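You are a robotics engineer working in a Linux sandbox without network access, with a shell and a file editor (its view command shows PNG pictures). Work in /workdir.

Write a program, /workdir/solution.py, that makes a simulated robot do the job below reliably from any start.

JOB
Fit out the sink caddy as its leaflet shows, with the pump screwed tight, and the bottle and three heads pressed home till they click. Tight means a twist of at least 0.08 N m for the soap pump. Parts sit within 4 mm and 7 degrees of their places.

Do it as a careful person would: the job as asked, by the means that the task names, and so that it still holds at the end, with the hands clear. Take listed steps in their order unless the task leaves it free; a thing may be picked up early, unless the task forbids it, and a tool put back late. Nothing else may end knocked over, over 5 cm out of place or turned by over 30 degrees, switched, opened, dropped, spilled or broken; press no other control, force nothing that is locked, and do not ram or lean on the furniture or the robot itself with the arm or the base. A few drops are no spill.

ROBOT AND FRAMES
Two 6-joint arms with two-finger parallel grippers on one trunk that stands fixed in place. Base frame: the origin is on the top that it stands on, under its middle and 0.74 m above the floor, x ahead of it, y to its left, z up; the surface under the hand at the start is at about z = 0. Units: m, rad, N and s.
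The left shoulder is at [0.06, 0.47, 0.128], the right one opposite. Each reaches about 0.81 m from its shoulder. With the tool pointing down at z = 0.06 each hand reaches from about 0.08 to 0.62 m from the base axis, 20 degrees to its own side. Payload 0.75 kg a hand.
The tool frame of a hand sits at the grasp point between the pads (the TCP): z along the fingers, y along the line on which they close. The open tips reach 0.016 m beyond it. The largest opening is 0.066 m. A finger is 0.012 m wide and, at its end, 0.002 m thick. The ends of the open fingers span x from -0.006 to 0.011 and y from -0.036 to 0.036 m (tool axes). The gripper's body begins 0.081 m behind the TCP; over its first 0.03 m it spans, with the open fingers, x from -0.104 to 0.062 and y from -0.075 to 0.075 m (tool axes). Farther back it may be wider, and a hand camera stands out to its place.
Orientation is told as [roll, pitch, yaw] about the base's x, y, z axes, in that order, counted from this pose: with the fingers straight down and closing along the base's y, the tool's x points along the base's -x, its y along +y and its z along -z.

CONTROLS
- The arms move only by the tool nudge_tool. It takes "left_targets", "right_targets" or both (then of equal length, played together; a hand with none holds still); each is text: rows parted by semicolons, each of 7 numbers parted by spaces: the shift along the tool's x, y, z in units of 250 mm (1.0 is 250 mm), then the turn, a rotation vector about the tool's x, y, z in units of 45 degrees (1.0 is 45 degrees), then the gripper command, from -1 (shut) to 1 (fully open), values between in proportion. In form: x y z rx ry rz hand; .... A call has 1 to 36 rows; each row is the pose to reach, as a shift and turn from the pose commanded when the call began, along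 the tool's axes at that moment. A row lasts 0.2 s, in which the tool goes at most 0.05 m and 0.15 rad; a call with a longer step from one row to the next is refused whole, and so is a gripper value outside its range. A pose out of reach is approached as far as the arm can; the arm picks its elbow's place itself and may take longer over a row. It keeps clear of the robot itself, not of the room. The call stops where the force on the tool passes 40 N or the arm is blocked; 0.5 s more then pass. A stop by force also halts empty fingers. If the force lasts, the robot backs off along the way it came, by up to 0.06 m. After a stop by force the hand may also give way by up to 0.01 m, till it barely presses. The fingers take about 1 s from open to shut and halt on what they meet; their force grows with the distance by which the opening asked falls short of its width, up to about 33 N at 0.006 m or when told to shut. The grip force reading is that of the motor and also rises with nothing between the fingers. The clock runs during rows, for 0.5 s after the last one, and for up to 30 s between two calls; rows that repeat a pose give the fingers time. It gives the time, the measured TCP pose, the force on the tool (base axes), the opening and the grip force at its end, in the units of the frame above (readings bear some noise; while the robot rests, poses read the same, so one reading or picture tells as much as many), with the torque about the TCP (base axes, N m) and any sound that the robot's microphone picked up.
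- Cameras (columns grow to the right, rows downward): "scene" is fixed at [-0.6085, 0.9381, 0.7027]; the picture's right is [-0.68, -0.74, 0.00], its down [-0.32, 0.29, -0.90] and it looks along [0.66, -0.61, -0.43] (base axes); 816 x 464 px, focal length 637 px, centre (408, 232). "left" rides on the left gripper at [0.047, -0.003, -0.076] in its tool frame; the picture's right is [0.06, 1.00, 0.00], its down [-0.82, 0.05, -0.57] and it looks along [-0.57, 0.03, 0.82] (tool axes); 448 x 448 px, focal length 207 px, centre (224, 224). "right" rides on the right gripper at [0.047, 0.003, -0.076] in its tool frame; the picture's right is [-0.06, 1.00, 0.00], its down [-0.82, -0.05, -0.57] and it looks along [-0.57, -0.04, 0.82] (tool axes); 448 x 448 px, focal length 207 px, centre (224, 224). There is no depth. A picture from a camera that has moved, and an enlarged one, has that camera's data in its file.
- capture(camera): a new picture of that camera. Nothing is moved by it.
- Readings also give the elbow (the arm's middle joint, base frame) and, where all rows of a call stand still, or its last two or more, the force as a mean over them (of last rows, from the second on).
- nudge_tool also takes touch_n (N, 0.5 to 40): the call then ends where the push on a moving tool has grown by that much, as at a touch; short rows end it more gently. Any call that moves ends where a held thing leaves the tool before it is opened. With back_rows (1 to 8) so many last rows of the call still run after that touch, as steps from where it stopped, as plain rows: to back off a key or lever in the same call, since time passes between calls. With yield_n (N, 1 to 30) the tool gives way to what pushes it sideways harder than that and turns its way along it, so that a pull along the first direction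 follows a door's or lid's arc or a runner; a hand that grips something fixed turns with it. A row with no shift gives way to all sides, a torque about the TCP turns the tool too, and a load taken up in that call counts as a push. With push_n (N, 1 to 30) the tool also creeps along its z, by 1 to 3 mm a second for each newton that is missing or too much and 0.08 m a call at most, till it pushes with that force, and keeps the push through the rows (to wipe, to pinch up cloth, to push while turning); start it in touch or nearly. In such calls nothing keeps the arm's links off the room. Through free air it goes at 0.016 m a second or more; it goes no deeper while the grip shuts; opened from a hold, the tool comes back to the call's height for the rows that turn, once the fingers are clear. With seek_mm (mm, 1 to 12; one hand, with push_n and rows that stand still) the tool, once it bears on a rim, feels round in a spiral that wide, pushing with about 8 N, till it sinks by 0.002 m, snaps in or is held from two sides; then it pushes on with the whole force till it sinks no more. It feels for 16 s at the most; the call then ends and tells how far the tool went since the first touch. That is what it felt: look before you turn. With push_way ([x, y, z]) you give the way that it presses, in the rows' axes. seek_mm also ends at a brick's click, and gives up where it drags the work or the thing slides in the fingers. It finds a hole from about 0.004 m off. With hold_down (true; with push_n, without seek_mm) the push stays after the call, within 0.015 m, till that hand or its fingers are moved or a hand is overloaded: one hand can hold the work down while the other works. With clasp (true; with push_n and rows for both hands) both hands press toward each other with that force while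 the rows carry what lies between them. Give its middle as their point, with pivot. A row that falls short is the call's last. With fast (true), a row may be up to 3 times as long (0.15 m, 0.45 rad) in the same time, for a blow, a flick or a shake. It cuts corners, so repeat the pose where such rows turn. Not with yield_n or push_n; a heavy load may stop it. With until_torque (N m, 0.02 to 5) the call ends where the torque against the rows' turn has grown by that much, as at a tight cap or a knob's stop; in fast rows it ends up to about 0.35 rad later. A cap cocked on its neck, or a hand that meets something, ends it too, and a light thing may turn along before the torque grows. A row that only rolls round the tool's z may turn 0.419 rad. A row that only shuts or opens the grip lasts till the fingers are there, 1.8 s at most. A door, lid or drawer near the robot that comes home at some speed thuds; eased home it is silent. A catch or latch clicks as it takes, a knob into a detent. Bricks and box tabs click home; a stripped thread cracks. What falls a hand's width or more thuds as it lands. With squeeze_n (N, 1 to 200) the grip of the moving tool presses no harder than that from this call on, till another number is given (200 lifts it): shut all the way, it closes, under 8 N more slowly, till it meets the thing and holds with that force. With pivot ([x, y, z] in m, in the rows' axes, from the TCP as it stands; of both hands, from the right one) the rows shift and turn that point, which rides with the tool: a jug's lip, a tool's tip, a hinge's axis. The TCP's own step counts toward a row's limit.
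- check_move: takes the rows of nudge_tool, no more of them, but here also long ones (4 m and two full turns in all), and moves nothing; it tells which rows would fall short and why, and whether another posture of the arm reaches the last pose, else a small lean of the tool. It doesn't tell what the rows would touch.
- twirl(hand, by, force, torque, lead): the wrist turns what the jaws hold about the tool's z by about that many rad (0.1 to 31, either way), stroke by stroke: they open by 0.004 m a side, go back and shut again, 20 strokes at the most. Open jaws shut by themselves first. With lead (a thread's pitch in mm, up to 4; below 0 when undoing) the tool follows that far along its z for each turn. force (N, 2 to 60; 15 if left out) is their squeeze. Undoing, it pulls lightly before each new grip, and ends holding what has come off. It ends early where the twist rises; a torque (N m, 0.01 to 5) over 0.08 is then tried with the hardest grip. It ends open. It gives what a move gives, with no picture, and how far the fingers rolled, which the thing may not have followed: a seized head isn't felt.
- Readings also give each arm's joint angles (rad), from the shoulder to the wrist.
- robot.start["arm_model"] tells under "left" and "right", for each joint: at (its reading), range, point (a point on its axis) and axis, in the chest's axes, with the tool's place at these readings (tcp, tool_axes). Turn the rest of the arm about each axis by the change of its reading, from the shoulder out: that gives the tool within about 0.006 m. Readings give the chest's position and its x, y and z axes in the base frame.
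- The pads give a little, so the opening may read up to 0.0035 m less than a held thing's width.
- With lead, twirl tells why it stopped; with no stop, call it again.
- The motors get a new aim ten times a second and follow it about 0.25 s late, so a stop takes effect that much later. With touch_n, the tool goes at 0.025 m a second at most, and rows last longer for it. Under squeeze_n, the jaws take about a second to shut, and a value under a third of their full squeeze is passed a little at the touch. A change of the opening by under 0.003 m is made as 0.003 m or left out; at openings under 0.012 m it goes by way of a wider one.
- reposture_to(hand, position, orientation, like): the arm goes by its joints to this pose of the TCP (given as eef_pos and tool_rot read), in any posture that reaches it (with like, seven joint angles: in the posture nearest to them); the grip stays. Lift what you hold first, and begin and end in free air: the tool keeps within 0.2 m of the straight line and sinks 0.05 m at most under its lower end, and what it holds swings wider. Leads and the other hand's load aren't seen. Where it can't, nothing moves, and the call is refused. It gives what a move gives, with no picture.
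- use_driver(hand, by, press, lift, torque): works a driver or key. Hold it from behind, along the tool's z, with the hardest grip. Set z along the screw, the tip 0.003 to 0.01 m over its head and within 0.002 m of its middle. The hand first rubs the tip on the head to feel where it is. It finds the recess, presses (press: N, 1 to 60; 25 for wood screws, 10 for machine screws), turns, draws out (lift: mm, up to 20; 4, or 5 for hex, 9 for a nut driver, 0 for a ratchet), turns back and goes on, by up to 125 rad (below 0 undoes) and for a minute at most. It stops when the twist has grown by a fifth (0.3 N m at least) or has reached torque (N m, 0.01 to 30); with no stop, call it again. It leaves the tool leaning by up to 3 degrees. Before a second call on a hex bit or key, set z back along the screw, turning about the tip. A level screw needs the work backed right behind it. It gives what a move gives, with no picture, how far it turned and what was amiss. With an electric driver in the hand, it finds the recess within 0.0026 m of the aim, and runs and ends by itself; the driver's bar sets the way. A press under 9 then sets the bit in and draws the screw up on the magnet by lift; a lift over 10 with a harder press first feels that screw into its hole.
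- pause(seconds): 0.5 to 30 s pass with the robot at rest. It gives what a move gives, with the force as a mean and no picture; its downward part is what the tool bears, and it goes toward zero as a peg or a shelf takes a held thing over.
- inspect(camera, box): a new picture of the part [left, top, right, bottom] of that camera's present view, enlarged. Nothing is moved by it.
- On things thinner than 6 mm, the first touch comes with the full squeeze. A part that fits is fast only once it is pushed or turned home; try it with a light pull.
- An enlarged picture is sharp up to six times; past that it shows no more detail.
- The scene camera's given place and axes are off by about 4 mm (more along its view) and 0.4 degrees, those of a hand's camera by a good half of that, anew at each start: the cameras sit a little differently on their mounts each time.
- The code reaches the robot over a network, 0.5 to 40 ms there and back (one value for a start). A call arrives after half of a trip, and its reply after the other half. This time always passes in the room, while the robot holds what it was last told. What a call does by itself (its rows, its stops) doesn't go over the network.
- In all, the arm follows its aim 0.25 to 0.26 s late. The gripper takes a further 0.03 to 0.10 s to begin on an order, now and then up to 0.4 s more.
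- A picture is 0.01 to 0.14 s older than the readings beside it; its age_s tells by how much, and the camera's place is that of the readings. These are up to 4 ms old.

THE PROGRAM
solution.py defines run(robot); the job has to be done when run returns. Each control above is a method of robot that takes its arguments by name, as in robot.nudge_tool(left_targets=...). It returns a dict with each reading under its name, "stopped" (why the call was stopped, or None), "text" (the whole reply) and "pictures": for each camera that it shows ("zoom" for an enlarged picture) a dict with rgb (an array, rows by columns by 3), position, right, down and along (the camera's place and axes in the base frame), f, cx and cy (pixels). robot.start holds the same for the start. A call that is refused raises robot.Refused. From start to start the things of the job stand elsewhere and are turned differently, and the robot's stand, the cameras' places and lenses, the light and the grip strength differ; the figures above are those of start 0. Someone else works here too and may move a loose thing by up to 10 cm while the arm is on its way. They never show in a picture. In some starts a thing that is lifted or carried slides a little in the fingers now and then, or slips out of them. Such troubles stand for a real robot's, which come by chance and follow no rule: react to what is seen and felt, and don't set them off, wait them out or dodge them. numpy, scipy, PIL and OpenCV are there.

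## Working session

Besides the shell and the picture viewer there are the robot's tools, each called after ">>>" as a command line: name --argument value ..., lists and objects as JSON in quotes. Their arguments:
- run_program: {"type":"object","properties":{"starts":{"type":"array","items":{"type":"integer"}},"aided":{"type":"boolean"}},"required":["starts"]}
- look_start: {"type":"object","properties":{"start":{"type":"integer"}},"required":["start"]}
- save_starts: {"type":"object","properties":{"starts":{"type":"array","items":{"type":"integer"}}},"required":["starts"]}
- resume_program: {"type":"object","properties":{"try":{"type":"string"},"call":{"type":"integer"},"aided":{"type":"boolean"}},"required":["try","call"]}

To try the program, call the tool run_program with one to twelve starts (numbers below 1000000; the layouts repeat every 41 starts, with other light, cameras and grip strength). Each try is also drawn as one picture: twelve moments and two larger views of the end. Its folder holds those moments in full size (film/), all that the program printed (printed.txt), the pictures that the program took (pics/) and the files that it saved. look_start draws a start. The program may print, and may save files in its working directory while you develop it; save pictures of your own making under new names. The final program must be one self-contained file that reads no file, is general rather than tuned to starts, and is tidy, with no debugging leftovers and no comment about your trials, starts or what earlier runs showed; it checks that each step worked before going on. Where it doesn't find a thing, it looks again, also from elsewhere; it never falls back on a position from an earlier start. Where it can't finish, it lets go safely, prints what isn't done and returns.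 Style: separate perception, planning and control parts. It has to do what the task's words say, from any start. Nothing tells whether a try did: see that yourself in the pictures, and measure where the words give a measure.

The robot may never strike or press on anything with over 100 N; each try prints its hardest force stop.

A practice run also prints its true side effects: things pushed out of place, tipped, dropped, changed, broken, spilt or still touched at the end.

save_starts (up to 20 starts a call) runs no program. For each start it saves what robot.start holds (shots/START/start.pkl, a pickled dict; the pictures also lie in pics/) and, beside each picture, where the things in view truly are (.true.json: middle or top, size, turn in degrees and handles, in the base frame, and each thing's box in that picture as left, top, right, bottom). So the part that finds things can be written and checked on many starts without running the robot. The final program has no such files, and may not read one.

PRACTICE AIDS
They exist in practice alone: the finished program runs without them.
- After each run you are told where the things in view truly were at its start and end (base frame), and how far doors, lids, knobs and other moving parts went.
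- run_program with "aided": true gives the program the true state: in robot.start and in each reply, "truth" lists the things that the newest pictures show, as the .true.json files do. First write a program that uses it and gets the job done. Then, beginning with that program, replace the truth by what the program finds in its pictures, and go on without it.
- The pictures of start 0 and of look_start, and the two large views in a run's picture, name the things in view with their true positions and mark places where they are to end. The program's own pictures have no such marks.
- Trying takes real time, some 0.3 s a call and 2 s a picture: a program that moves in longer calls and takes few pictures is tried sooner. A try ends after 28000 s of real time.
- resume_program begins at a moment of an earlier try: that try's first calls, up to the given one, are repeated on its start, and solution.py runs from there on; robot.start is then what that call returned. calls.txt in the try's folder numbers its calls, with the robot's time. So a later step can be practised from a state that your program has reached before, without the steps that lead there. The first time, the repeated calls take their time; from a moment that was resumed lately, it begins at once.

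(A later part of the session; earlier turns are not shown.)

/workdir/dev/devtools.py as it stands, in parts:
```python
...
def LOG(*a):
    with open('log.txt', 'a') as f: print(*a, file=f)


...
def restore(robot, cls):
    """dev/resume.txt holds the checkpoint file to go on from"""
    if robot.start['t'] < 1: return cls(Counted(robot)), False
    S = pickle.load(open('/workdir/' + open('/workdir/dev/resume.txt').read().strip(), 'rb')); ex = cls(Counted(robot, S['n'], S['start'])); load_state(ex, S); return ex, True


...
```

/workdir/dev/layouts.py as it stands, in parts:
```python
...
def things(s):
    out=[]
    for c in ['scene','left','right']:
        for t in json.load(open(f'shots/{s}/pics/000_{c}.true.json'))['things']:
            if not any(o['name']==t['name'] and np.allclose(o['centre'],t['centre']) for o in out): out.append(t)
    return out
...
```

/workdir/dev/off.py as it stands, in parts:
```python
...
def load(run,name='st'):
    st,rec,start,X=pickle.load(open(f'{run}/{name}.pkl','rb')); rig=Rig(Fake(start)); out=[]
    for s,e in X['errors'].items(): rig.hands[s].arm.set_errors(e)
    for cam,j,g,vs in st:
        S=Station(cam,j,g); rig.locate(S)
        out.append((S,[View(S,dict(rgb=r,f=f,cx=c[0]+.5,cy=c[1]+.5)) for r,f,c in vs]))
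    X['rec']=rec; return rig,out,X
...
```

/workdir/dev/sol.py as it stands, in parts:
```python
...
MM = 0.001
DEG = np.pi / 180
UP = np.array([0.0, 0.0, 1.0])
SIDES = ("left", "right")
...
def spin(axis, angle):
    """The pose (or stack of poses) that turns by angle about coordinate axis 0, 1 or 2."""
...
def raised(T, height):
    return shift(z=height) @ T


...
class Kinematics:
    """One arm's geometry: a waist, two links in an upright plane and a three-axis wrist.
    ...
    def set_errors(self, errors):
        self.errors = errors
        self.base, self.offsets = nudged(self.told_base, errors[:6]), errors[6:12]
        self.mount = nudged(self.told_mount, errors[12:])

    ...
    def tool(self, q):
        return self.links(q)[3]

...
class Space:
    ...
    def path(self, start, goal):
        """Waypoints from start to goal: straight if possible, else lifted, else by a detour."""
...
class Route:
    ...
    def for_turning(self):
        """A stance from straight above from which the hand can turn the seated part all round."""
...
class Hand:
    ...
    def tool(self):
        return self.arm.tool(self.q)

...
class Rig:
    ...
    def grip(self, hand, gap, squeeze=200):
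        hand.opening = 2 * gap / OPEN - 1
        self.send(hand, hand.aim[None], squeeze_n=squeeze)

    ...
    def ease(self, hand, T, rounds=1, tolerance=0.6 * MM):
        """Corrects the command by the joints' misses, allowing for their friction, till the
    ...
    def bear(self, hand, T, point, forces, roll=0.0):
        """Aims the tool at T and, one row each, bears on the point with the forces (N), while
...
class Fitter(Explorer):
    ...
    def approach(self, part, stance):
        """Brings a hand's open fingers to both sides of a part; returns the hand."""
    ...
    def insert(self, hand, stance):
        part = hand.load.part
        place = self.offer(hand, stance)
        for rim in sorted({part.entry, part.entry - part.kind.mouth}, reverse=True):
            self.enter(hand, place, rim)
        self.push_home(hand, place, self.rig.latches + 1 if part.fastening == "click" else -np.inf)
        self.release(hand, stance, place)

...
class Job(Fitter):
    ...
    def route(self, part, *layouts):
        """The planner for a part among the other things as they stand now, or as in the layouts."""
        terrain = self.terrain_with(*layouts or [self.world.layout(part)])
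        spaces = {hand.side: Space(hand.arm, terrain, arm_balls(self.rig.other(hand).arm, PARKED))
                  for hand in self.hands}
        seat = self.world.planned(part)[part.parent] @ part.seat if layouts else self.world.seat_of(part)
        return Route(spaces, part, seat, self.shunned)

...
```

```bash
cd /workdir && sed -n 186,204p runs/056_start2/log.txt | cut -c1-130; echo ...; sed -n 252,470p runs/056_start2/log.txt | cut -c1-130 | grep -v "confirm\|caddy sup\|check_move"
```

```text
  [54] pump sup 0.95 seen 726 moved [0.1 0.  0.3] mm [-0.1 -0.2 -0. ] deg
   at 4.0 [-0.16  1.88 79.86] [-1.8  0.8 -0.9]
   at 0.0 [ 0.17  0.17 76.76] [ 0.  -0.8  1.9]
   at -3.0 [-0.03 -0.17 71.12] [ 0.3 -1.1  0.9]
   at 4.0 [ 1.2  -0.53 18.41] [ 0.7 -0.8 -1.7]
   at 0.0 [ 0.73 -0.27 16.43] [ 0.6 -0.9  1.2]
   at -3.0 [ 0.56 -0.37  9.98] [-0.2  0.3  1.6]
   call 360 nudge_tool None {'heard': 'pop'}
   bear 2.0 [0.72 0.91 6.63] [-0.1  0.1  3.4] 0.0322
   bear 2.0 [1.46 0.41 6.69] [1.1 1.1 4.7] 0.0322
   bear 0.5 [-0.08 -0.6   8.08] [-0.14  0.75  0.34] 0.0322
  [55] snap down
  [56] caddy sup 0.96 seen 2017 moved [1.6 1.5 0. ] mm [ 0.  -0.  -0.4] deg
  [57] caddy sup 0.98 seen 2845 moved [ 0.1 -0.4  0.1] mm [ 0.3 -0.2 -0. ] deg
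  [58] bottle sup 1.00 seen 498 moved [-0.2 -0.4  2.3] mm [0.7 0.1 0.6] deg
  [59] pump sup 0.94 seen 1204 moved [ 0.1 -0.1 -0.2] mm [ 0.  -0.1  0.4] deg
   misfit [5.92 0.18 0.2 ]
CHECKPOINT released 371 t 563.4 cpu 48
   turning [ inf 0.06]
...
   turn 0 [392.13 -48.09 116.35] [3.07 3.46 8.45] 0.04
   turn 0 [392.03 -48.08 116.34] [2.64 3.16 8.1 ] 0.03
   turn 0.15 [392.16 -48.24 116.38] [1.2 1.4 5.2] 0.01
   turn 0.3 [392.27 -48.43 116.19] [2.3 1.3 7.2] -0.02
   turn 0.3 [391.87 -48.64 115.97] [1.9 2.  7.8] 0.03
   turn 0.3 [391.86 -48.66 115.66] [2.  1.6 7.5] 0.01
   turn 0.3 [391.77 -48.84 115.6 ] [1.3 0.  8.1] 0.05
   turn 0.3 [391.48 -49.04 115.49] [-0.3 -1.8  2. ] 0.13
   turn 0.3 [391.77 -49.72 115.5 ] [-0.9 -2.1  3.3] 0.26
  [64] bottle sup 1.00 seen 276 moved [ 0.7 -0.4  0.7] mm [-1.2 -0.5 -2.1] deg
  [65] pump sup 0.86 seen 412 moved [ 0.1 -0.4 -0.1] mm [-0.7 -0.2  0. ] deg
   misfit [-1.65  0.44  0.3 ]
   reseat right lean 14 up 0.0 cost 0.79 [391.04 -50.15 112.73]
  [66] pump sup 0.92 seen 246 moved [-1.   0.2 -0.2] mm [-0.1  0.7 -0.3] deg
  [67] pump sup 0.96 seen 246 moved [ 0.1 -0.2  0.2] mm [ 0.  0. -0.] deg
   eased in [-0.4  -0.09 -1.14] [-1.  -1.5  0.8]
   grasp gap 0.0328
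   bear 2.0 [-0.21 -1.48  4.41] [1.3 1.6 2.7] 0.0326
   bear 2.0 [-0.06 -1.05  2.01] [-0.7 -1.1  0.3] 0.0326
   bear 2.0 [ 0.83 -0.15 -0.13] [0.8 1.  5.2] 0.0326
   bear 2.0 [ 0.96  0.15 -0.23] [-0.3 -0.3  6.7] 0.0325
   bear 10.0 [ 0.87  0.03 -0.42] [ 1.45  1.68 12.83] 0.0325
   bear 14.0 [ 0.71 -0.35 -0.49] [ 1.44  1.44 14.91] 0.0325
   bear 18.0 [ 0.72 -0.45 -0.6 ] [ 3.22  3.58 18.97] 0.0325
   bear 22.0 [ 0.9  -0.67 -0.78] [ 1.76  2.33 21.83] 0.0325
   bear 26.0 [ 0.33 -1.7  -1.17] [ 2.57  3.   23.35] 0.0325
   bear 30.0 [ 0.23 -1.55 -1.56] [ 3.3   3.24 30.38] 0.0325
   call 489 nudge_tool None {'heard': 'snap'}
   bear 34.0 [ 0.29 -0.99 -2.04] [ 4.65  5.47 31.19] 0.0325
   bear 0.5 [ 0.81 -0.68 -1.9 ] [2.84 1.03 0.71] 0.0325
  [68] snap down
  [71] bottle sup 1.00 seen 276 moved [-0.1  0.5 -2.1] mm [0.4 0.5 0.3] deg
  [72] pump sup 0.88 seen 504 moved [0. 0. 0.] mm [ 0.1 -0.  -0.6] deg
   misfit [-0.87  0.65  0.78]
CHECKPOINT pump head 501 t 753.1 cpu 49
   route pump head seat 0.48
   pick right lean 0 up 0.0 cost 0.2 [ 106.52 -207.19   20.01]
  [73] pump head sup 0.97 seen 184 moved [0.4 0.2 0. ] mm [ 0.   0.  -1.3] deg
  [74] pump head sup 0.95 seen 214 moved [-0.1  0.5  0. ] mm [-0.  -0.   0.1] deg
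   eased in [-0.3  -0.04  0.24] [0.1 0.  1.1]
   grasp gap 0.0233
  [75] pump head in the hand sup 0.96 seen 162 moved [ 0.4 -0.4  2. ] mm [ 0.4  0.6 -0.5] deg
CHECKPOINT picked 514 t 771.4 cpu 54
   route pump head seat 0.28
   seat right lean 2 up 0.0 cost 0.28 [391.99 -47.05 141.66]
  [76] pump head in the hand sup 0.91 seen 164 moved [ 0.  -0.1  0.2] mm [-0.   0.3  0.1] deg
  [79] pump sup 0.91 seen 777 moved [ 0.2 -0.5  0.6] mm [ 1.5 -0.2 -0.2] deg
  [80] pump head sup 0.93 seen 482 moved [-0.  -0.2  0.1] mm [-0.1  0.7  0.3] deg
   at 4.0 [-0.26 -0.4  17.64] [-2.5 -4.  -1.3]
   at 0.0 [ 0.32  0.31 13.38] [0.5 0.5 0.9]
   at -3.0 [ 0.07 -0.07  8.14] [3.8 5.6 4.3]
   call 530 nudge_tool None {'heard': 'pop'}
   bear 2.0 [ 0.44 -1.28  8.74] [0.7 1.1 0.1] 0.0233
   bear 3.5 [ 0.19 -2.12  8.68] [-2.3 -1.4 -2.1] 0.0233
   bear 5.0 [-0.35 -0.23  8.22] [1.3 0.8 3.5] 0.0233
   bear 6.5 [ 1.09 -1.49  7.53] [0.7 0.5 1. ] 0.0233
   bear 8.0 [-0.18  0.07  6.1 ] [-1.  -1.8  4.5] 0.0233
   bear 7.3 [0.33 0.63 5.23] [ 3.1  2.5 10.4] 0.0233
   bear 6.8 [-0.2  -0.23  5.16] [-2.9 -3.8  3.7] 0.0233
   bear 10.0 [0.3  0.52 4.83] [-0.36 -1.33  7.61] 0.0233
   bear 14.0 [0.14 0.49 4.71] [ 1.71  1.43 12.  ] 0.0233
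   bear 18.0 [0.02 0.5  4.58] [ 2.19  2.29 17.24] 0.0233
   bear 22.0 [0.02 0.4  4.39] [ 1.18  1.16 19.22] 0.0233
   call 541 nudge_tool None {'heard': 'snap'}
   bear 26.0 [-1.64 -0.12  0.68] [ 0.6   1.09 19.29] 0.0233
   bear 30.0 [-0.41 -0.17 -0.44] [ 0.37  0.55 23.59] 0.0233
   bear 34.0 [-0.07 -0.06 -0.65] [ 1.58  1.39 33.46] 0.0231
   bear 38.0 [-0.11 -0.08 -0.8 ] [ 0.59 -0.06 36.07] 0.0233
   bear 0.5 [-0.2   0.12 -0.27] [-1.38 -1.5   0.62] 0.0233
  [81] snap down
  [84] pump sup 0.93 seen 541 moved [-0.4  0.6  0.1] mm [0.3 0.  0.4] deg
  [85] pump head sup 0.95 seen 644 moved [ 0.1  0.2 -0.6] mm [-0.   0.1 -0. ] deg
   misfit [-0.18  0.36  1.11]
CHECKPOINT released 554 t 827.8 cpu 55
   reseat right lean 15 up 0.0 cost 0.11 [391.35 -49.66 142.12]
  [86] pump head sup 1.00 seen 150 moved [-0.2 -0.  -0.1] mm [ 0.  -0.2 -0.6] deg
  [87] pump head sup 1.00 seen 162 moved [-0.1 -0.  -0.2] mm [0.1 0.7 0.8] deg
   eased in [-1.3   0.03 -0.81] [2.3 3.3 0.8]
   grasp gap 0.0237
   bear 2.0 [-1.77 -1.99  1.79] [-0.5 -0.5 -0.7] 0.0237
   bear 2.0 [ 0.26 -0.55 -1.39] [0.9 1.6 1.8] 0.0237
   bear 2.0 [-0.24  0.55 -1.61] [-0.4  0.6  3.6] 0.0237
   bear 10.0 [-0.19  0.08 -1.79] [-0.02  0.99 11.77] 0.0237
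   bear 14.0 [-1.04 -0.69 -2.05] [-0.39  0.27 14.19] 0.0237
   bear 18.0 [-1.04 -0.85 -2.26] [-0.33  1.2  17.32] 0.0237
   bear 22.0 [-1.2  -1.67 -2.69] [-2.29 -0.39 20.03] 0.0237
   bear 26.0 [-1.32 -1.46 -2.87] [-2.95 -1.02 23.43] 0.0237
   bear 30.0 [-0.88 -1.44 -2.98] [-2.17  0.35 27.46] 0.0237
   bear 34.0 [-0.17 -0.38 -3.57] [ 1.86  5.12 30.4 ] 0.0235
   bear 38.0 [ 0.25 -0.33 -3.97] [ 1.84  5.86 34.17] 0.0235
   bear 42.0 [ 0.63 -0.37 -4.29] [ 3.21  6.74 38.56] 0.0235
   bear 0.5 [ 1.33  0.82 -3.6 ] [-1.3  -1.57  1.18] 0.0234
  [88] snap down
  [91] pump sup 1.00 seen 124 moved [-0.1  0.6 -0.7] mm [-0.3 -0.1 -0. ] deg
  [92] pump head sup 0.96 seen 292 moved [0.2 0.1 0.9] mm [ 0.8 -0.7 -0. ] deg
   misfit [0.87 0.1  1.82]
   push right lean 15 up 0.0 cost 0.12 [386.86 -50.13 161.57]
  [93] pump head sup 0.98 seen 214 moved [ 0.8 -0.  -1. ] mm [-1.4  1.6  1.1] deg
  [94] pump head sup 1.00 seen 218 moved [-0.  -0.   0.2] mm [-0.   0.9  0.3] deg
   eased in [-0.5   0.03  0.35] [-0.1  0.8  5.6]
   bear 10.0 [-0.65  0.27  0.27] [ 2.58  3.34 12.54] 0.0114
   bear 14.0 [-2.74 -0.78  0.39] [ 2.08  3.28 15.1 ] 0.0114
   bear 18.0 [-2.88 -1.15  0.46] [ 0.5   1.14 16.54] 0.0114
   bear 22.0 [-1.64 -0.58  0.24] [-0.39 -0.23 19.17] 0.0114
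   bear 26.0 [-2.17 -0.73 -0.07] [-0.07  1.05 22.93] 0.0114
   bear 30.0 [-1.42 -0.1  -0.29] [ 1.33  1.37 28.79] 0.0114
   bear 34.0 [-1.82 -0.42 -0.26] [ 1.82  1.97 33.03] 0.0114
   bear 38.0 [-1.91 -0.48 -0.4 ] [ 2.8   3.58 37.23] 0.0114
  [97] pump sup 1.00 seen 252 moved [0.3 0.1 0.4] mm [ 0.4 -0.9 -0.3] deg
  [98] pump head sup 0.97 seen 436 moved [ 0.  0. -0.] mm [ 0.1 -0.2 -0. ] deg
   misfit [-0.99  1.2   2.34]
   reseat right lean 17 up 0.0 cost 0.17 [393.28 -49.2  140.59]
  [99] pump head sup 0.98 seen 226 moved [-0.7  0.2  1.2] mm [ 0.5 -2.7 -0.6] deg
  [100] pump head sup 0.98 seen 224 moved [ 0.2 -0.1  0.3] mm [ 0.  -0.3 -0.1] deg
   eased in [0.56 0.87 1.16] [ 2.3  2.  -0.1]
   grasp gap 0.025
   bear 2.0 [ 0.02 -0.1   0.88] [3.7 3.2 5.8] 0.025
   bear 2.0 [ 0.11 -0.79  0.86] [1.5 1.2 5.2] 0.025
   bear 10.0 [-0.36 -0.95  0.73] [-1.22 -0.52  8.23] 0.025
   bear 14.0 [-0.28 -0.84  0.54] [-2.22 -1.33 12.66] 0.025
   bear 18.0 [-0.09 -0.93  0.48] [ 0.3   1.72 18.06] 0.025
   bear 22.0 [-0.34 -1.61  0.09] [-2.04 -0.14 20.07] 0.025
   bear 26.0 [ 0.23 -2.39 -0.67] [-2.05 -0.04 23.58] 0.025
   bear 30.0 [ 0.63 -2.73 -1.46] [-1.1  -0.08 25.81] 0.025
   bear 34.0 [ 0.61 -3.36 -3.94] [ 0.03  2.86 27.4 ] 0.025
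   bear 38.0 [  0.51  -4.54 -11.02] [ 1.74  4.86 27.63] 0.0247
   bear 0.5 [  0.94  -2.51 -11.04] [ 0.05 -1.89  1.88] 0.0247
  [101] snap down
  [104] pump sup 0.98 seen 308 moved [ 0.  -0.5  0.5] mm [-0.7  0.2  0.6] deg
  [105] pump head sup 0.97 seen 452 moved [ 0.  -0.   0.1] mm [0. 0. 0.] deg
   misfit [1.37 0.74 1.5 ]
   push right lean 16 up 0.0 cost 0.11 [389.94 -53.08 162.72]
  [106] pump head sup 1.00 seen 146 moved [ 0.1 -0.6  0.4] mm [-0.6 -0.6 -1.1] deg
  [107] pump head sup 1.00 seen 162 moved [-0.2  0.3 -0.5] mm [0.4 0.5 1. ] deg
   eased in [-0.61  0.12 -1.21] [-1.9 -3.2 -0.3]
   bear 10.0 [-0.99 -1.24 -1.92] [ 1.64  1.9  11.43] 0.0123
   bear 14.0 [-1.38 -2.17 -2.17] [ 1.3   2.   15.79] 0.0123
   bear 18.0 [-1.46 -3.05 -2.56] [-2.02 -2.   17.39] 0.0123
   bear 22.0 [-1.04 -3.66 -2.77] [-2.51 -2.77 20.27] 0.0123
   bear 26.0 [-1.11 -3.83 -2.79] [-1.82 -0.81 24.33] 0.0123
   bear 30.0 [-1.11 -3.83 -2.88] [-2.61 -0.99 28.14] 0.0123
   bear 34.0 [-1.75 -3.79 -2.98] [-1.92 -0.34 30.81] 0.0123
   bear 38.0 [-1.96 -3.39 -3.04] [-0.95  1.05 38.12] 0.0123
  [110] pump sup 1.00 seen 114 moved [ 0.2 -0.6 -0. ] mm [ 0.3  0.1 -0. ] deg
  [111] pump head sup 0.93 seen 292 moved [ 0.4 -0.   1.4] mm [ 0.6 -1.4 -0.1] deg
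   misfit [5.11 0.38 1.96]
TROUBLE 680 the pump head does not sit right yet
CHECKPOINT pump head 680 t 984.5 cpu 59
CHECKPOINT released 680 t 984.5 cpu 61
   reseat right lean 16 up 0.0 cost 0.12 [390.99 -50.3  147.4 ]
  [112] pump head sup 0.97 seen 226 moved [-0.  -0.1 -3.7] mm [-1.3  0.6  1.5] deg
  [113] pump head sup 0.99 seen 224 moved [ 0.3  0.3 -0.1] mm [0.2 0.3 0.1] deg
   eased in [ 0.68 -0.55 -1.89] [ 0.8 -0.1 -1.4]
   grasp gap 0.0237
   bear 2.0 [-0.99 -2.05  5.23] [ 0.6  1.2 -0.4] 0.0237
   bear 2.0 [ 0.64 -0.93  2.68] [0.2 0.7 0.5] 0.0237
   bear 2.0 [-0.44  0.    0.9 ] [0.  0.1 1.1] 0.0237
   bear 2.0 [0.28 0.79 0.73] [-0.1  0.   4. ] 0.0237
   bear 10.0 [-0.54 -1.06  0.28] [-1.12 -0.61  8.46] 0.0237
   bear 14.0 [-0.25 -0.49  0.11] [ 0.54  1.42 15.45] 0.0237
   bear 18.0 [-0.54 -0.7  -0.08] [-1.49 -0.45 17.84] 0.0237
   bear 22.0 [-1.08 -0.82 -0.16] [-2.28 -0.79 20.29] 0.0237
   bear 26.0 [-0.69 -1.16 -0.95] [ 0.09  1.39 23.25] 0.0237
   bear 30.0 [-0.17 -0.98 -1.13] [-0.13  2.44 27.12] 0.0237
   bear 34.0 [ 0.4  -0.61 -1.37] [ 1.56  3.65 31.91] 0.0237
   bear 38.0 [ 0.51 -0.64 -1.54] [ 0.36  3.2  35.6 ] 0.0237
   bear 0.5 [ 0.71  0.56 -1.11] [-1.01 -1.49  0.52] 0.0237
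  [114] snap down
  [117] pump sup 0.99 seen 308 moved [ 0.2  0.9 -0.7] mm [-0.   0.1  0. ] deg
  [118] pump head sup 0.96 seen 456 moved [-0.  0. -0.] mm [-0.  0. -0.] deg
   misfit [0.16 0.33 1.19]
   push right lean 14 up 0.0 cost 0.09 [387.53 -49.38 161.27]
  [119] pump head sup 1.00 seen 146 moved [-0.4 -0.5  0.5] mm [-0.1 -0.4 -0.9] deg
  [120] pump head sup 1.00 seen 156 moved [ 0.2  0.3 -0.6] mm [0.8 0.5 1. ] deg
   eased in [ 0.11 -0.53 -0.74] [-1.5 -3.   0.6]
   bear 10.0 [-0.45 -0.73 -1.18] [0.94 0.78 7.87] 0.0118
   bear 14.0 [-0.8  -0.91 -1.36] [ 3.05  3.63 14.47] 0.0118
   bear 18.0 [-1.88 -1.54 -1.15] [ 2.4   2.3  18.27] 0.0118
   bear 22.0 [-2.07 -1.61 -1.17] [ 0.79  0.16 20.3 ] 0.0118
   bear 26.0 [-1.25 -1.22 -1.42] [ 0.94 -0.05 23.34] 0.0118
   bear 30.0 [-1.16 -1.22 -1.42] [ 1.28  1.11 26.76] 0.0118
   bear 34.0 [-1.51 -1.42 -1.41] [ 1.44  1.13 30.84] 0.0118
   bear 38.0 [-2.44 -1.75 -1.54] [ 1.83  1.79 34.01] 0.0118
   call 737 nudge_tool stopped in row 4 (right hand): the force on the tool passed its limit at 41 N (the readings are from after 
  [123] pump sup 1.00 seen 140 moved [-0.2 -0.3 -0.5] mm [ 0.1 -0.1  0.1] deg
  [124] pump head sup 0.94 seen 292 moved [ 0.1  0.  -0. ] mm [ 0.1 -0.4  0. ] deg
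   misfit [0.19 0.26 1.14]
   reseat right lean 16 up 0.0 cost 0.1 [391.16 -48.9  141.44]
  [125] pump head sup 0.98 seen 228 moved [ 0.3 -0.2  0.6] mm [-0.5  0.5  0.1] deg
  [126] pump head sup 0.97 seen 226 moved [ 0.2 -0.1  0.2] mm [ 0.4 -0.   0. ] deg
```

```bash
cd /workdir && cat dev/x10.py | head -60; cat dev/x12.py; cat dev/build.py
```

```text
def TRUTH(job, tag):
    r = job.rig.robot.capture(camera='scene'); h = job.rig.hands['right']
    LOG('TRUTH', tag, [(t['foot_top_z'], t['yaw'], t['tilt']) for t in r['truth'] if t['name'] in ('dish soap bottle', 'soap pump', 'sink caddy')], h.tool[:3, 3] * 1e3, h.force, 'latches', job.rig.latches)


def run(robot):
    job, _ = restore(robot, Job); W = job.world; rig = job.rig
    LOG(robot.start.get('heard'), robot.start['t'], robot.start['text'][-200:])
    pump = W.things['pump']; TRUTH(job, 'start')
    hand = job.approach(pump, job.route(pump).for_turning())
    rig.grip(hand, 0, 20); T = hand.tool
    for h in (2, 4, 6): rig.ease(hand, raised(T, h * MM), 1); TRUTH(job, 'pull')
    for h in (3, 0, 0): rig.ease(hand, raised(T, h * MM), 1)
    TRUTH(job, 'down'); rig.grip(hand, 0.046); TRUTH(job, 'opened')
def run(robot):
    job, _ = restore(robot, Job); W = job.world; rig = job.rig
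    rig.latches = 0; pump = W.things['pump']
    job.secure(pump); LOG('latches', rig.latches)
import glob,sys,re
def source(final=False,extra=(),upto='99'):
    out=[]
    for f in [f for f in sorted(glob.glob('/workdir/dev/src/*.py')) if f.split('/')[-1][:2]<=upto]+list(extra):
        for l in open(f):
            if final and l.rstrip().endswith('#DEV'): continue
            out.append(l)
    return ''.join(out)
if __name__=='__main__':
    a=sys.argv[1:]
    if a==['final']: s=source(True)
    else: s=source(False,['/workdir/dev/devtools.py']+a)
    open('/workdir/solution.py','w').write(s); open('/workdir/dev/sol.py','w').write(source(False,['/workdir/dev/devtools.py']))
    compile(s,'solution.py','exec'); print(len(s.splitlines()),'lines')
```

```bash
cd /workdir && cat > dev/mv.py <<'EOF'
import sys; sys.path.insert(0,'/workdir/dev')
from sol import *
def moves(run):
    out=[]; f=open(f'/workdir/runs/{run}/moves.pkl','rb')
    while True:
        try: out.append(pickle.load(f))
        except EOFError: break
    calls=[l.split() for l in open(f'/workdir/runs/{run}/calls.txt') if l[0].isdigit()]
    return out,[int(c[0]) for c in calls if c[-1]=='nudge_tool']
if __name__=='__main__':
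    run,a,b=sys.argv[1],int(sys.argv[2]),int(sys.argv[3])
    M,N=moves(run); print(len(M),len(N))
    cps=sorted(int(p.split('_')[-1][:-4]) for p in glob.glob(f'/workdir/runs/{run}/cp_*.pkl'))
    S=pickle.load(open(f'/workdir/runs/{run}/cp_{cps[0]}.pkl','rb'))
    arms={s:Kinematics(s,S['start']) for s in SIDES}
    for s in SIDES: arms[s].set_errors(S['hands'][s][0])
    for m,n in zip(M,N):
        if a<=n<=b:
            T=arms[m[0]].tool(m[2]); A=arms[m[0]].tool(m[1]+m[3][0].reshape(-1))
            print(n,m[0],T[:3,3]*1e3,'aim',(A[:3,3]-T[:3,3])*1e3,'F',m[5],'z',T[:3,2]/DEG)
EOF
python3 dev/mv.py 056_start4 443 466; python3 dev/mv.py 056_start4 504 521; python3 dev/mv.py 056_start2 468 492; grep -n -B4 "'snap'" runs/056_start2/log.txt | head -6
```

```text
828 866
443 right [246.43 -10.61 192.52] aim [-1.09  0.6  -0.45] F [-0.9 -3.1 -1.1] z [  0.23  -0.69 -57.29]
444 right [246.43 -10.3  192.63] aim [-1.09  0.29 -0.56] F [0.38 0.77 0.01] z [  0.21  -0.59 -57.29]
445 right [243.97 -35.12 206.4 ] aim [ 0.63 -2.07  3.42] F [1.5 4.  0.9] z [ -0.13  13.6  -55.66]
446 right [245.76 -22.84 161.01] aim [-1.5  -0.59 -8.76] F [-0.5  0.6  2. ] z [  0.    13.8  -55.61]
447 right [245.65 -22.88 160.58] aim [-1.39 -0.55 -8.33] F [-0.14 -0.08  0.67] z [  0.    13.71 -55.63]
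448 right [245.19 -20.9  147.92] aim [-1.38  0.04 -9.4 ] F [ 0.9  1.2 -0.1] z [ -0.11  13.8  -55.61]
449 right [244.88 -17.92 130.8 ] aim [-1.28  0.4  -7.4 ] F [-0.3 -1.3  0.4] z [ -0.08  13.09 -55.78]
450 right [244.91 -16.46 131.02] aim [-0.51  3.35 -5.63] F [-1.1 -3.   0.7] z [ -0.33  13.59 -55.66]
451 right [245.13 -15.17 131.41] aim [-0.3   2.39 -7.13] F [-1.8 -3.6  1.8] z [ -0.21  13.8  -55.61]
452 right [245.22 -14.9  131.29] aim [ -1.32  -0.88 -11.38] F [-1.8 -4.4  5.7] z [  0.09  13.69 -55.63]
453 right [245.22 -16.28 130.51] aim [ -1.27  -6.24 -16.59] F [0.19 1.2  9.58] z [ -0.01  13.4  -55.71]
454 right [245.19 -16.29 130.5 ] aim [ -1.65  -8.25 -22.51] F [ 0.94  3.61 15.57] z [ -0.02  13.41 -55.71]
455 right [245.11 -16.67 130.51] aim [ -1.97  -9.92 -27.61] F [-0.21  2.06 19.04] z [ -0.03  13.29 -55.73]
456 right [245.19 -16.91 130.48] aim [ -2.43 -11.54 -32.64] F [ 0.69  3.11 23.88] z [  0.08  13.08 -55.78]
457 right [245.2  -16.2  130.49] aim [ -2.92 -13.98 -37.72] F [ 1.07  5.11 27.23] z [  0.27  13.29 -55.73]
458 right [245.19 -16.68 130.49] aim [ -3.46 -15.7  -42.66] F [ 1.22  3.56 32.09] z [  0.16  13.18 -55.76]
459 right [245.07 -16.61 130.48] aim [ -3.88 -17.75 -47.6 ] F [ 1.74  5.9  36.5 ] z [  0.17  13.18 -55.76]
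460 right [245.15 -36.03 207.1 ] aim [0.6  0.54 7.83] F [-0.5  0.7 -2.3] z [  0.06  13.19 -55.76]
461 right [245.27 -36.01 209.99] aim [0.47 0.53 4.95] F [ 0.4   0.83 -0.94] z [  0.23  13.19 -55.76]
462 right [246.75  -9.61 193.92] aim [-0.79  1.21 -5.68] F [-1.9 -3.1 -1.1] z [ -0.17  -1.4  -57.28]
463 right [244.83 -10.95 140.54] aim [ 0.54 -1.46  4.36] F [ 2.1  5.7 -0.1] z [ -0.31  -1.   -57.29]
464 right [244.73 -11.03 140.65] aim [ 0.65 -1.38  4.25] F [1.73 4.49 0.5 ] z [ -0.65  -0.86 -57.29]
828 866
504 right [241.27 -23.31 162.13] aim [ 0.41 -0.2  -8.23] F [0.07 0.4  0.95] z [  3.99  13.38 -55.57]
505 right [243.05 -21.5  146.55] aim [ 0.4  -0.12 -8.02] F [ 0.1 -0.8  1.8] z [  3.81  12.38 -55.81]
506 right [243.98 -19.53 147.12] aim [-0.69  1.54  7.03] F [ 0.4  1.3 -1.2] z [  4.21  12.89 -55.67]
507 right [243.71 -17.46 139.74] aim [-1.39  0.   -9.63] F [-0.4  0.1  1.4] z [  4.24  13.46 -55.53]
508 right [243.94 -15.26 131.87] aim [-0.88 -0.46 -9.9 ] F [-1.  -2.5  3.9] z [  3.89  13.1  -55.64]
509 right [243.8  -16.59 131.15] aim [ -2.02  -6.14 -16.69] F [ 0.91  1.35 13.11] z [  3.83  12.9  -55.69]
510 right [243.79 -17.3  130.95] aim [ -2.7   -7.44 -22.34] F [ 0.25  1.15 16.47] z [  3.85  12.78 -55.72]
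511 right [243.81 -17.4  130.84] aim [ -3.42  -8.99 -27.54] F [ 0.57  1.62 20.34] z [  3.94  12.87 -55.69]
512 right [243.68 -18.1  130.94] aim [ -4.04  -9.97 -32.8 ] F [ 0.74  1.57 23.41] z [  3.83  12.67 -55.75]
513 right [243.68 -18.4  131.04] aim [ -4.69 -10.97 -37.87] F [ 0.38  0.79 24.45] z [  3.79  12.51 -55.78]
514 right [243.79 -18.28 131.06] aim [ -5.45 -12.33 -42.85] F [ 0.37  0.55 28.88] z [  3.75  12.4  -55.81]
515 right [243.77 -18.27 130.96] aim [ -6.16 -14.77 -47.67] F [ 0.88  1.87 30.31] z [  3.7   12.24 -55.85]
516 right [243.79 -18.29 130.94] aim [ -6.9  -17.26 -52.64] F [ 1.12  2.34 35.6 ] z [  3.68  12.14 -55.87]
517 right [237.38 -34.76 207.83] aim [ 1.61 -0.66  7.67] F [ 1.3  0.9 -1.7] z [  3.5   11.84 -55.95]
518 right [238.27 -34.55 209.23] aim [ 0.72 -0.87  6.27] F [ 0.21  0.37 -1.32] z [  3.62  12.03 -55.9 ]
519 right [ 147.16 -172.95   99.37] aim [ 0.46 -2.47  1.24] F [ 0.   2.2 -0.6] z [  0.03  -0.09 -57.3 ]
520 right [ 148.51 -172.12   50.99] aim [-1.18 -4.   -4.45] F [-0.1  1.1  1.3] z [ -0.01   0.18 -57.3 ]
521 right [ 148.8  -172.72   50.58] aim [-1.47 -3.4  -4.03] F [0.08 0.32 0.93] z [ -0.16   0.22 -57.3 ]
892 926
468 right [390.65 -50.63 110.1 ] aim [-4.22  2.6  -5.59] F [2.84 1.03 0.71] z [  3.03  12.4  -55.86]
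469 right [386.67 -48.65 110.74] aim [-0.24  0.62 -6.22] F [-0.8  -1.4   2.54] z [  2.57  12.47 -55.86]
470 right [387.73 -47.68 110.46] aim [ 2.36 -2.36 -8.03] F [-1.2  0.   7.5] z [  2.62  13.09 -55.72]
471 right [387.59 -47.88 110.56] aim [ 5.51 -3.7  -6.75] F [-2.7 -2.   1.1] z [  2.43  13.12 -55.72]
472 right [385.65 -68.09 185.91] aim [ 1.98 -0.7   9.56] F [ 0.2  0.2 -1.9] z [  2.4   12.56 -55.85]
473 right [385.71 -68.57 187.35] aim [ 1.92 -0.22  8.12] F [ 0.22  0.31 -1.44] z [  2.49  12.52 -55.86]
474 right [ 106.69 -208.3    99.34] aim [-0.33  0.01  0.78] F [0.1 2.4 0.2] z [  0.02  -0.16 -57.3 ]
475 right [ 106.37 -207.07   50.43] aim [ 0.19 -2.05 -3.23] F [-0.2 -0.4 -0.1] z [ -0.01   0.12 -57.3 ]
476 right [ 106.05 -207.65   49.47] aim [ 0.51 -1.46 -2.27] F [-0.19 -0.58  0.13] z [ -0.1  -0.1 -57.3]
477 right [ 106.95 -205.93   38.58] aim [ 0.27 -3.17 -3.77] F [-0.3  0.7  1.3] z [  0.05   0.4  -57.29]
478 right [ 106.73 -206.92   37.09] aim [-0.05  0.16 -0.99] F [-0.2 -2.2 -0.8] z [ -0.05  -0.04 -57.3 ]
479 right [ 106.5  -206.78   23.79] aim [-0.56 -2.26 -2.75] F [0.  0.5 1. ] z [ -0.01   0.1  -57.3 ]
480 right [ 106.32 -206.76   20.25] aim [-0.53 -2.46 -3.66] F [0.1 0.  1.1] z [ -0.03   0.1  -57.3 ]
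481 right [ 105.97 -206.65   19.58] aim [-0.17 -2.56 -2.99] F [0.46 0.75 3.35] z [ -0.07   0.02 -57.3 ]
482 right [ 105.9  -207.12   46.14] aim [0.29 2.34 4.27] F [ 0.2 -0.2 -1.5] z [ -0.04  -0.17 -57.3 ]
483 right [394.18 -47.85 167.77] aim [-0.96  1.7  -6.21] F [-3.5 -3.7 -2.1] z [ -0.5   -2.01 -57.26]
484 left [310.51 165.17 288.55] aim [-2.76  0.38  0.6 ] F [ 2.1 -0.9  0.5] z [ 17.49 -44.16 -32.04]
485 right [390.69 -45.86 155.46] aim [-1.51 -0.18  7.26] F [4.6 5.  1.5] z [ -0.01  -0.68 -57.29]
486 right [391.17 -46.29 155.91] aim [-1.24 -0.8   6.82] F [3.9 5.3 0.9] z [  0.4   -0.54 -57.29]
487 right [391.17 -46.38 156.01] aim [-1.44 -0.95  6.35] F [3.9 5.4 0.3] z [  0.4   -0.54 -57.29]
488 right [390.29 -46.98 155.22] aim [-0.72 -0.56  6.69] F [3.8 5.9 1.6] z [  0.6   -0.63 -57.29]
489 right [390.1  -46.26 153.04] aim [ 1.89 -0.13  0.33] F [-2.7 -1.7 -2.1] z [  0.37  -0.34 -57.29]
490 right [390.98 -47.19 157.19] aim [ 2.56  0.13 -4.42] F [-2.5 -4.  -1.3] z [  0.7   -0.44 -57.29]
143-   bear 10.0 [-1.55 -1.58  0.79] [ 1.18  0.58 12.86] 0.0532
144-   bear 14.0 [-1.49 -1.8   0.8 ] [ 1.09  2.17 14.69] 0.0532
145-   bear 18.0 [-1.63 -1.77  0.67] [ 4.82  5.37 17.  ] 0.0532
146-   bear 22.0 [-1.68 -1.92  0.6 ] [ 6.75  6.65 20.65] 0.0532
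147:   call 286 nudge_tool None {'heard': 'snap'}
--
```

```bash
cd /workdir && python3 dev/mv.py 056_start4 420 442;  python3 dev/mv.py 056_start4 468 486; python3 dev/mv.py 056_start2 448 468
```

```text
828 866
420 right [245.57 -11.87 121.02] aim [-0.18  1.36  8.26] F [ 0.8  0.2 -2.5] z [ -0.02  -1.35 -57.28]
421 right [245.45 -12.35 117.24] aim [-0.44 -0.83 -3.62] F [ 1.2  1.1 -1.1] z [ -0.04  -1.24 -57.28]
422 right [245.34 -12.59 113.14] aim [-0.3  -0.42 -3.43] F [0.5 1.8 0.7] z [ -0.04  -1.23 -57.28]
423 right [245.44 -12.1  112.62] aim [-0.32 -0.64 -7.18] F [-1.6 -2.1  1.3] z [  0.03  -1.03 -57.29]
424 right [245.55 -11.91 112.61] aim [-0.57 -1.21 -9.46] F [0.4 1.6 8.5] z [  0.14  -1.   -57.29]
425 right [245.43 -12.04 112.61] aim [ -1.28  -2.99 -15.49] F [-0.72 -1.06  8.83] z [  0.07  -1.13 -57.28]
426 right [245.45 -11.9  112.53] aim [ -1.78  -4.31 -20.04] F [-0.1   0.72 13.55] z [  0.13  -1.01 -57.29]
427 right [245.27 -11.97 112.04] aim [ -2.12  -5.56 -24.24] F [ 0.42  0.87 17.26] z [  0.13  -1.02 -57.29]
428 right [245.35 -12.3  111.03] aim [ -2.65  -6.58 -28.34] F [-0.38  0.36 20.03] z [  0.06  -1.15 -57.28]
429 right [245.34 -12.28 110.74] aim [ -3.16  -7.86 -33.65] F [ 0.52  1.42 24.29] z [ -0.09  -1.02 -57.29]
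430 right [245.25 -12.29 108.75] aim [ -3.56  -9.13 -36.5 ] F [ 1.02  1.8  25.29] z [  0.03  -1.03 -57.29]
431 right [245.24 -12.31 108.55] aim [ -4.1  -10.59 -42.89] F [ 0.19  0.6  33.98] z [  0.03  -1.03 -57.29]
432 right [245.24 -12.32 108.54] aim [ -4.6  -11.95 -47.6 ] F [-0.09 -0.07 38.03] z [  0.03  -1.02 -57.29]
433 right [245.34 -12.19 108.73] aim [ 0.8   0.64 -4.72] F [-1.2  -3.63  1.6 ] z [ -0.04  -1.18 -57.28]
438 right [245.63 -12.32 108.72] aim [ 0.5   0.78 -4.7 ] F [0.68 0.82 0.49] z [  0.05  -1.26 -57.28]
441 right [245.75 -12.29 108.73] aim [ 0.7   1.57 -4.74] F [-0.1 -1.5  0.6] z [  0.11  -1.21 -57.28]
828 866
468 right [246.2  -11.98 130.66] aim [-0.21  0.93 -5.71] F [-0.7 -2.  -1.1] z [ -0.25  -0.84 -57.29]
469 right [245.75 -11.68 116.64] aim [ -0.62  -1.43 -10.03] F [0.5 0.  0.9] z [ -0.42  -0.93 -57.29]
470 right [245.45 -11.91 111.84] aim [ -0.49  -1.61 -10.67] F [0.5 0.4 1.7] z [ -0.42  -0.92 -57.29]
475 right [245.43 -11.92 111.44] aim [ -0.46  -1.6  -10.27] F [-0.27  0.52  2.53] z [ -0.64  -0.9  -57.29]
478 right [245.74 -12.09 114.85] aim [0.15 0.79 4.14] F [-0.9 -0.7 -3. ] z [ -0.64  -0.96 -57.28]
480 right [245.59 -11.81 119.76] aim [0.45 0.86 7.71] F [ 0.2  0.5 -3.1] z [ -0.61  -1.1  -57.28]
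481 right [244.86 -12.43 115.18] aim [ 0.01 -0.76 -2.86] F [ 0.3 -0.2 -1.3] z [ -0.77  -1.09 -57.28]
482 right [245.14 -12.48 112.56] aim [ 0.   -0.49 -5.  ] F [0.5 1.7 4.9] z [ -0.6   -0.98 -57.28]
483 right [245.15 -11.94 112.57] aim [ 0.12 -0.77 -7.71] F [-0.5  0.3  5.2] z [ -0.63  -0.7  -57.29]
484 right [245.25 -12.05 112.36] aim [ -0.69  -3.02 -15.26] F [ 0.08  1.44 11.94] z [ -0.51  -0.71 -57.29]
485 right [245.45 -11.69 112.16] aim [ -1.28  -4.6  -19.93] F [-0.39 -0.9  14.02] z [ -0.53  -0.98 -57.28]
486 right [245.55 -12.14 110.58] aim [ -1.88  -5.55 -23.16] F [ 0.21  1.62 17.55] z [ -0.6   -0.99 -57.28]
892 926
448 right [390.5  -50.01 118.59] aim [ 0.41  1.09 12.37] F [ 0.6  1.1 -2.6] z [  2.37  12.84 -55.79]
449 right [390.14 -50.01 120.69] aim [ 0.17  0.93 11.49] F [ 0.9  1.1 -2.3] z [  2.64  12.84 -55.78]
450 right [389.78 -51.49 116.41] aim [-0.75 -0.26 -4.47] F [1.3 1.6 2.7] z [  2.61  12.58 -55.84]
451 right [389.97 -51.06 114.01] aim [-0.88 -0.   -6.54] F [-0.7 -1.1  0.3] z [  2.51  12.59 -55.84]
452 right [390.83 -50.23 111.87] aim [-1.74 -0.35 -6.9 ] F [0.8 1.  5.2] z [  2.62  12.74 -55.8 ]
453 right [390.92 -49.99 111.76] aim [-2.27 -0.54 -9.01] F [-0.3 -0.3  6.7] z [  2.73  12.94 -55.75]
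454 right [390.83 -50.09 111.57] aim [ -4.27  -4.79 -18.91] F [ 1.45  1.68 12.83] z [  2.73  12.88 -55.76]
455 right [390.65 -50.4  111.5 ] aim [ -5.41  -6.73 -24.71] F [ 1.44  1.44 14.91] z [  2.79  12.7  -55.8 ]
456 right [390.64 -50.5  111.39] aim [ -6.68  -8.74 -30.31] F [ 3.22  3.58 18.97] z [  2.85  12.69 -55.8 ]
457 right [390.77 -50.7  111.22] aim [ -8.14 -10.65 -35.83] F [ 1.76  2.33 21.83] z [  3.    12.6  -55.81]
458 right [390.18 -51.56 110.84] aim [ -9.   -11.84 -41.15] F [ 2.57  3.   23.35] z [  3.01  12.12 -55.92]
463 right [390.   -51.35 110.46] aim [-10.05 -13.64 -46.69] F [ 3.3   3.24 30.38] z [  3.2   11.97 -55.94]
466 right [390.04 -50.82 109.97] aim [-11.3  -16.47 -52.03] F [ 4.65  5.47 31.19] z [  3.31  12.05 -55.92]
468 right [390.65 -50.63 110.1 ] aim [-4.22  2.6  -5.59] F [2.84 1.03 0.71] z [  3.03  12.4  -55.86]
```

```bash
cd /workdir && grep -n "BOTTLE\b.*=\|^PUMP\|^CADDY" -A2 dev/src/10_shapes.py | cut -c1-220; cat > dev/x13.py <<'EOF'
def TRUTH(job, tag, side='right'):
    r = job.rig.robot.capture(camera='scene'); h = job.rig.hands[side]
    LOG('TRUTH', tag, [(t['centre'], t['yaw'], t['tilt']) for t in r['truth'] if t['name'] in ('dish soap bottle', 'sink caddy')], h.tool[:3, 3] * 1e3, h.force, h.torque, 'latches', job.rig.latches)


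def run(robot):
    job, _ = restore(robot, Job); W = job.world; rig = job.rig; rig.latches = 0
    pump = W.things['pump']; TRUTH(job, 'start')
    hand = job.approach(pump, job.route(pump).for_turning())
    rig.grip(hand, 0); T = hand.tool; TRUTH(job, 'gripped', hand.side)
    for h in (2, 4, 8): rig.ease(hand, raised(T, h * MM), 1); TRUTH(job, 'pull', hand.side)
    for h in (3, 0, 0): rig.ease(hand, raised(T, h * MM), 1)
    for f in (5, 10, 14, 18, 22):
        T1 = raised(T, hand.tool[2, 3] - T[2, 3]); rig.bear(hand, T1, T1[:3, 3], np.tile(-f * UP, (4, 1))); TRUTH(job, 'press %d' % f, hand.side)
    for a in (0, -1, -2, -3, -4, -5, -6):
        if rig.latches: break
        T1 = raised(T, hand.tool[2, 3] - T[2, 3]) @ spin(2, a * DEG); rig.bear(hand, T1, T1[:3, 3], np.tile(-10 * UP, (4, 1))); TRUTH(job, 'roll %d' % a, hand.side)
    rig.bear(hand, T1, T1[:3, 3], np.tile(-1 * UP, (4, 1)))
    TRUTH(job, 'down', hand.side); rig.grip(hand, 0.046); TRUTH(job, 'opened', hand.side)
EOF
python3 dev/build.py dev/x13.py; echo runs/056_start4/cp_557.pkl > dev/resume.txt
```

```text
25:CADDY = Shape([loft((0, 150, 44, 12), (42, 150, 44, 12))],
26-              [ring(42, 27.5, 27.5, 3, count=16) + [BOTTLE_X, 0, 0], pad_well()]
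27-              + [ring(42, 13.5) + [x, 0, 0] for x in HOLE_X])
--
33:BOTTLE = Shape([rounded(0, 81.8, 26.8, 26.8, 5, 5), loft((81.8, 11.9), (96, 11.9))], [ring(96, 9)])
34:PUMP = Shape([loft((0, 1), (3, 3), (62, 3)), loft((62, 17), (82, 17)), loft((82, 8), (92, 8)),
35-              loft((92, 4.6), (101, 4.6), (104, 2.5))])
36:PUMP_HEAD = Shape([loft((0, 12.9), (20.7, 12.9)), rounded(12, 19.5, 15, 4.9, 1.2, 1.2, at=shift(24.8))])
37-DISH_HANDLE, CUP_HANDLE = handle(107), handle(127)
38-DISH_HEAD = Shape([loft((0, 15.1), (20.6, 15.1)), loft((20.6, 20.7), (25.6, 20.7)),
2823 lines
```

>>> resume_program --try "056_start4" --call 557 --aided true

```text
start 4: the program ran to its end; ended at 843 s after 51 calls; force stops 1, the hardest at 41 N; side effects: none; picture: runs/057_start4/film.png
truly, at the start (base frame, m): sink caddy middle [0.244, 0.101, 0.021], turned 90.0 degrees; caddy divider middle [0.462, 0.402, 0.032], turned -87.0 degrees; caddy divider middle [0.465, 0.357, 0.032], turned -87.0 degrees; washing-up pad middle [0.25, 0.399, 0.013], turned 66.0 degrees; washing-up pad middle [0.005, 0.113, 0.013], turned 107.0 degrees; washing-up pad middle [0.127, 0.303, 0.013], turned 36.0 degrees; dish brush handle middle [0.387, -0.2, 0.054], turned -80.0 degrees; cup brush handle middle [0.411, -0.268, 0.064], turned -55.0 degrees; dish soap bottle middle [0.117, 0.059, 0.027], turned 136.0 degrees; soap pump middle [0.378, 0.17, 0.017], turned 42.0 degrees; pump head middle [0.135, -0.168, 0.011], turned 147.0 degrees; cup brush head middle [0.273, -0.09, 0.02], turned -5.0 degrees; packing block middle [0.465, 0.357, 0.034], turned -87.0 degrees; caddy leaflet middle [0.569, 0.025, 0.133], turned -89.0 degrees
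truly, at the end (base frame, m): sink caddy middle [0.243, 0.101, 0.021], turned 90.0 degrees; caddy divider middle [0.243, 0.096, 0.038], turned 90.0 degrees; caddy divider middle [0.242, 0.062, 0.038], turned -90.0 degrees; washing-up pad middle [0.25, 0.399, 0.013], turned 66.0 degrees; washing-up pad middle [0.005, 0.113, 0.013], turned 107.0 degrees; washing-up pad middle [0.127, 0.303, 0.013], turned 36.0 degrees; dish brush handle middle [0.387, -0.2, 0.054], turned -80.0 degrees; cup brush handle middle [0.411, -0.268, 0.064], turned -55.0 degrees; dish soap bottle middle [0.243, -0.012, 0.058], turned -179.0 degrees; soap pump middle [0.243, -0.012, 0.083], turned 163.0 degrees; pump head middle [0.135, -0.168, 0.011], turned 147.0 degrees; dish brush head middle [0.003, -0.228, 0.022], turned 25.0 degrees; cup brush head middle [0.273, -0.09, 0.02], turned -5.0 degrees; caddy leaflet middle [0.569, 0.025, 0.133], turned -89.0 degrees; packing block middle [0.464, 0.355, 0.034], turned -87.0 degrees
```

```bash
cd /workdir && cut -c1-220 runs/057_start4/log.txt
```

```text
TRUTH start [([0.243, 0.101, 0.021], 90.0, 0), ([0.243, -0.012, 0.059], 179.0, 0)] [238.27 -34.55 209.23] [ 0.4 -0.3  0. ] [-0.01  0.01 -0.02] latches 0
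   turning [0.05 0.04]
  [1] pump sup 0.87 seen 250 moved [ 0.   1.4 -5.3] mm [-0.4  0.5 -0.1] deg
   call 561 check_move None {'every row is in reach': ''}
  [2] pump sup 0.97 seen 242 moved [-0.3  0.  -0.1] mm [-0.1  0.3  0. ] deg
   eased in [-1.29 -0.26 -0.92] [ 1.   1.7 -1.7]
TRUTH gripped [([0.243, 0.101, 0.021], 90.0, 0), ([0.242, -0.012, 0.06], 179.0, 0)] [244.46 -12.03 115.68] [ 0.36  1.57 -0.32] [-0.04  0.02  0.02] latches 0
TRUTH pull [([0.243, 0.101, 0.021], 90.0, 0), ([0.242, -0.012, 0.062], 179.0, 1)] [244.46 -12.2  117.99] [-0.4 -0.8 -2.5] [ 0.07 -0.06 -0.01] latches 0
TRUTH pull [([0.243, 0.101, 0.021], 90.0, 0), ([0.243, -0.011, 0.065], 179.0, 1)] [244.57 -11.53 121.47] [ 0.6 -0.9 -2.6] [ 0.07 -0.03  0.  ] latches 0
TRUTH pull [([0.243, 0.101, 0.021], 90.0, 0), ([0.243, -0.011, 0.066], 179.0, 1)] [244.67 -11.54 121.76] [ 1.   2.2 -2.1] [ 0.06 -0.02 -0.03] latches 0
TRUTH press 5 [([0.243, 0.101, 0.021], 90.0, 0), ([0.243, -0.012, 0.059], 179.0, 0)] [244.73 -12.28 115.05] [ 0.13 -0.59  3.85] [ 0.03 -0.07  0.04] latches 0
TRUTH press 10 [([0.243, 0.101, 0.021], 90.0, 0), ([0.242, -0.012, 0.059], 179.0, 0)] [244.35 -13.04 114.78] [-0.03 -0.21 10.33] [ 0.11 -0.06  0.01] latches 0
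TRUTH press 14 [([0.243, 0.101, 0.021], 90.0, 0), ([0.242, -0.012, 0.059], 179.0, 0)] [244.45 -13.14 114.67] [-0.67 -0.27 12.54] [ 0.1   0.05 -0.01] latches 0
TRUTH press 18 [([0.243, 0.101, 0.021], 90.0, 0), ([0.243, -0.012, 0.058], 178.0, 0)] [244.43 -13.49 113.26] [ 0.27  0.64 18.27] [-0.05  0.03  0.02] latches 0
TRUTH press 22 [([0.243, 0.101, 0.021], 90.0, 0), ([0.243, -0.012, 0.058], 178.0, 0)] [244.34 -13.47 113.17] [-0.21  0.02 22.03] [-0.07 -0.07  0.  ] latches 0
TRUTH roll 0 [([0.243, 0.101, 0.021], 90.0, 0), ([0.243, -0.012, 0.058], 178.0, 0)] [244.44 -13.35 113.17] [-0.73 -1.86 12.43] [-0.09  0.1   0.01] latches 0
TRUTH roll -1 [([0.243, 0.101, 0.021], 90.0, 0), ([0.243, -0.012, 0.058], 178.0, 0)] [244.43 -13.35 113.18] [-0.23 -1.14 13.71] [-0.12  0.05 -0.02] latches 0
TRUTH roll -2 [([0.243, 0.101, 0.021], 90.0, 0), ([0.243, -0.012, 0.058], 179.0, 0)] [244.53 -13.36 113.18] [-0.23 -0.42 13.35] [-0.12  0.02 -0.14] latches 0
TRUTH roll -3 [([0.243, 0.101, 0.021], 90.0, 0), ([0.243, -0.012, 0.058], 179.0, 0)] [244.55 -13.44 113.07] [ 0.12  0.16 13.75] [-0.16  0.03 -0.13] latches 0
TRUTH roll -4 [([0.243, 0.101, 0.021], 90.0, 0), ([0.243, -0.012, 0.058], 180.0, 0)] [244.82 -13.41 112.95] [-0.64 -0.23 13.16] [-0.15  0.01 -0.15] latches 0
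TRUTH roll -5 [([0.243, 0.101, 0.021], 90.0, 0), ([0.243, -0.012, 0.058], -180.0, 0)] [244.64 -13.55 112.98] [-0.86 -1.4  11.56] [-0.13  0.02 -0.12] latches 0
TRUTH roll -6 [([0.243, 0.101, 0.021], 90.0, 0), ([0.243, -0.012, 0.058], -180.0, 0)] [244.64 -13.54 112.98] [-0.78 -2.56 11.94] [-0.09  0.05 -0.16] latches 0
TRUTH down [([0.243, 0.101, 0.021], 90.0, 0), ([0.243, -0.012, 0.058], -179.0, 0)] [244.53 -13.57 112.97] [-0.9  -2.13  2.29] [-0.02 -0.08 -0.13] latches 0
TRUTH opened [([0.243, 0.101, 0.021], 90.0, 0), ([0.243, -0.012, 0.058], -179.0, 0)] [244.74 -12.95 112.88] [-0.03  0.24  0.42] [ 0.03 -0.03  0.  ] latches 0
```

```bash
cd /workdir && cat > dev/x13.py <<'EOF'
def TRUTH(job, tag, side='right'):
    r = job.rig.robot.capture(camera='scene'); h = job.rig.hands[side]
    LOG('TRUTH', tag, [(t['centre'], t['yaw'], t['tilt']) for t in r['truth'] if t['name'] in ('dish soap bottle',)], h.tool[:3, 3] * 1e3, h.force, 'latches', job.rig.latches)


def run(robot):
    job, _ = restore(robot, Job); W = job.world; rig = job.rig; rig.latches = 0
    pump = W.things['pump']; TRUTH(job, 'start')
    hand = job.approach(pump, job.route(pump).for_turning())
    rig.grip(hand, 0); T = hand.tool; TRUTH(job, 'gripped', hand.side)
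    for top in (8, 10, 12, 16, 22):
        for h in (top / 2, top): rig.ease(hand, raised(T, h * MM), 2)
        TRUTH(job, 'pull', hand.side)
        for h in (top / 2, 3, 0, 0): rig.ease(hand, raised(T, h * MM), 1)
        for f in (5, 10, 14, 18, 22):
            T1 = raised(T, hand.tool[2, 3] - T[2, 3]); rig.bear(hand, T1, T1[:3, 3], np.tile(-f * UP, (4, 1))); LOG('  press', f, hand.tool[:3, 3] * 1e3, hand.force)
        rig.bear(hand, T1, T1[:3, 3], np.tile(-1 * UP, (4, 1))); TRUTH(job, 'down', hand.side)
        if rig.latches: break
    rig.grip(hand, 0.046); TRUTH(job, 'opened', hand.side)
EOF
python3 dev/build.py dev/x13.py
```

```text
2823 lines
```

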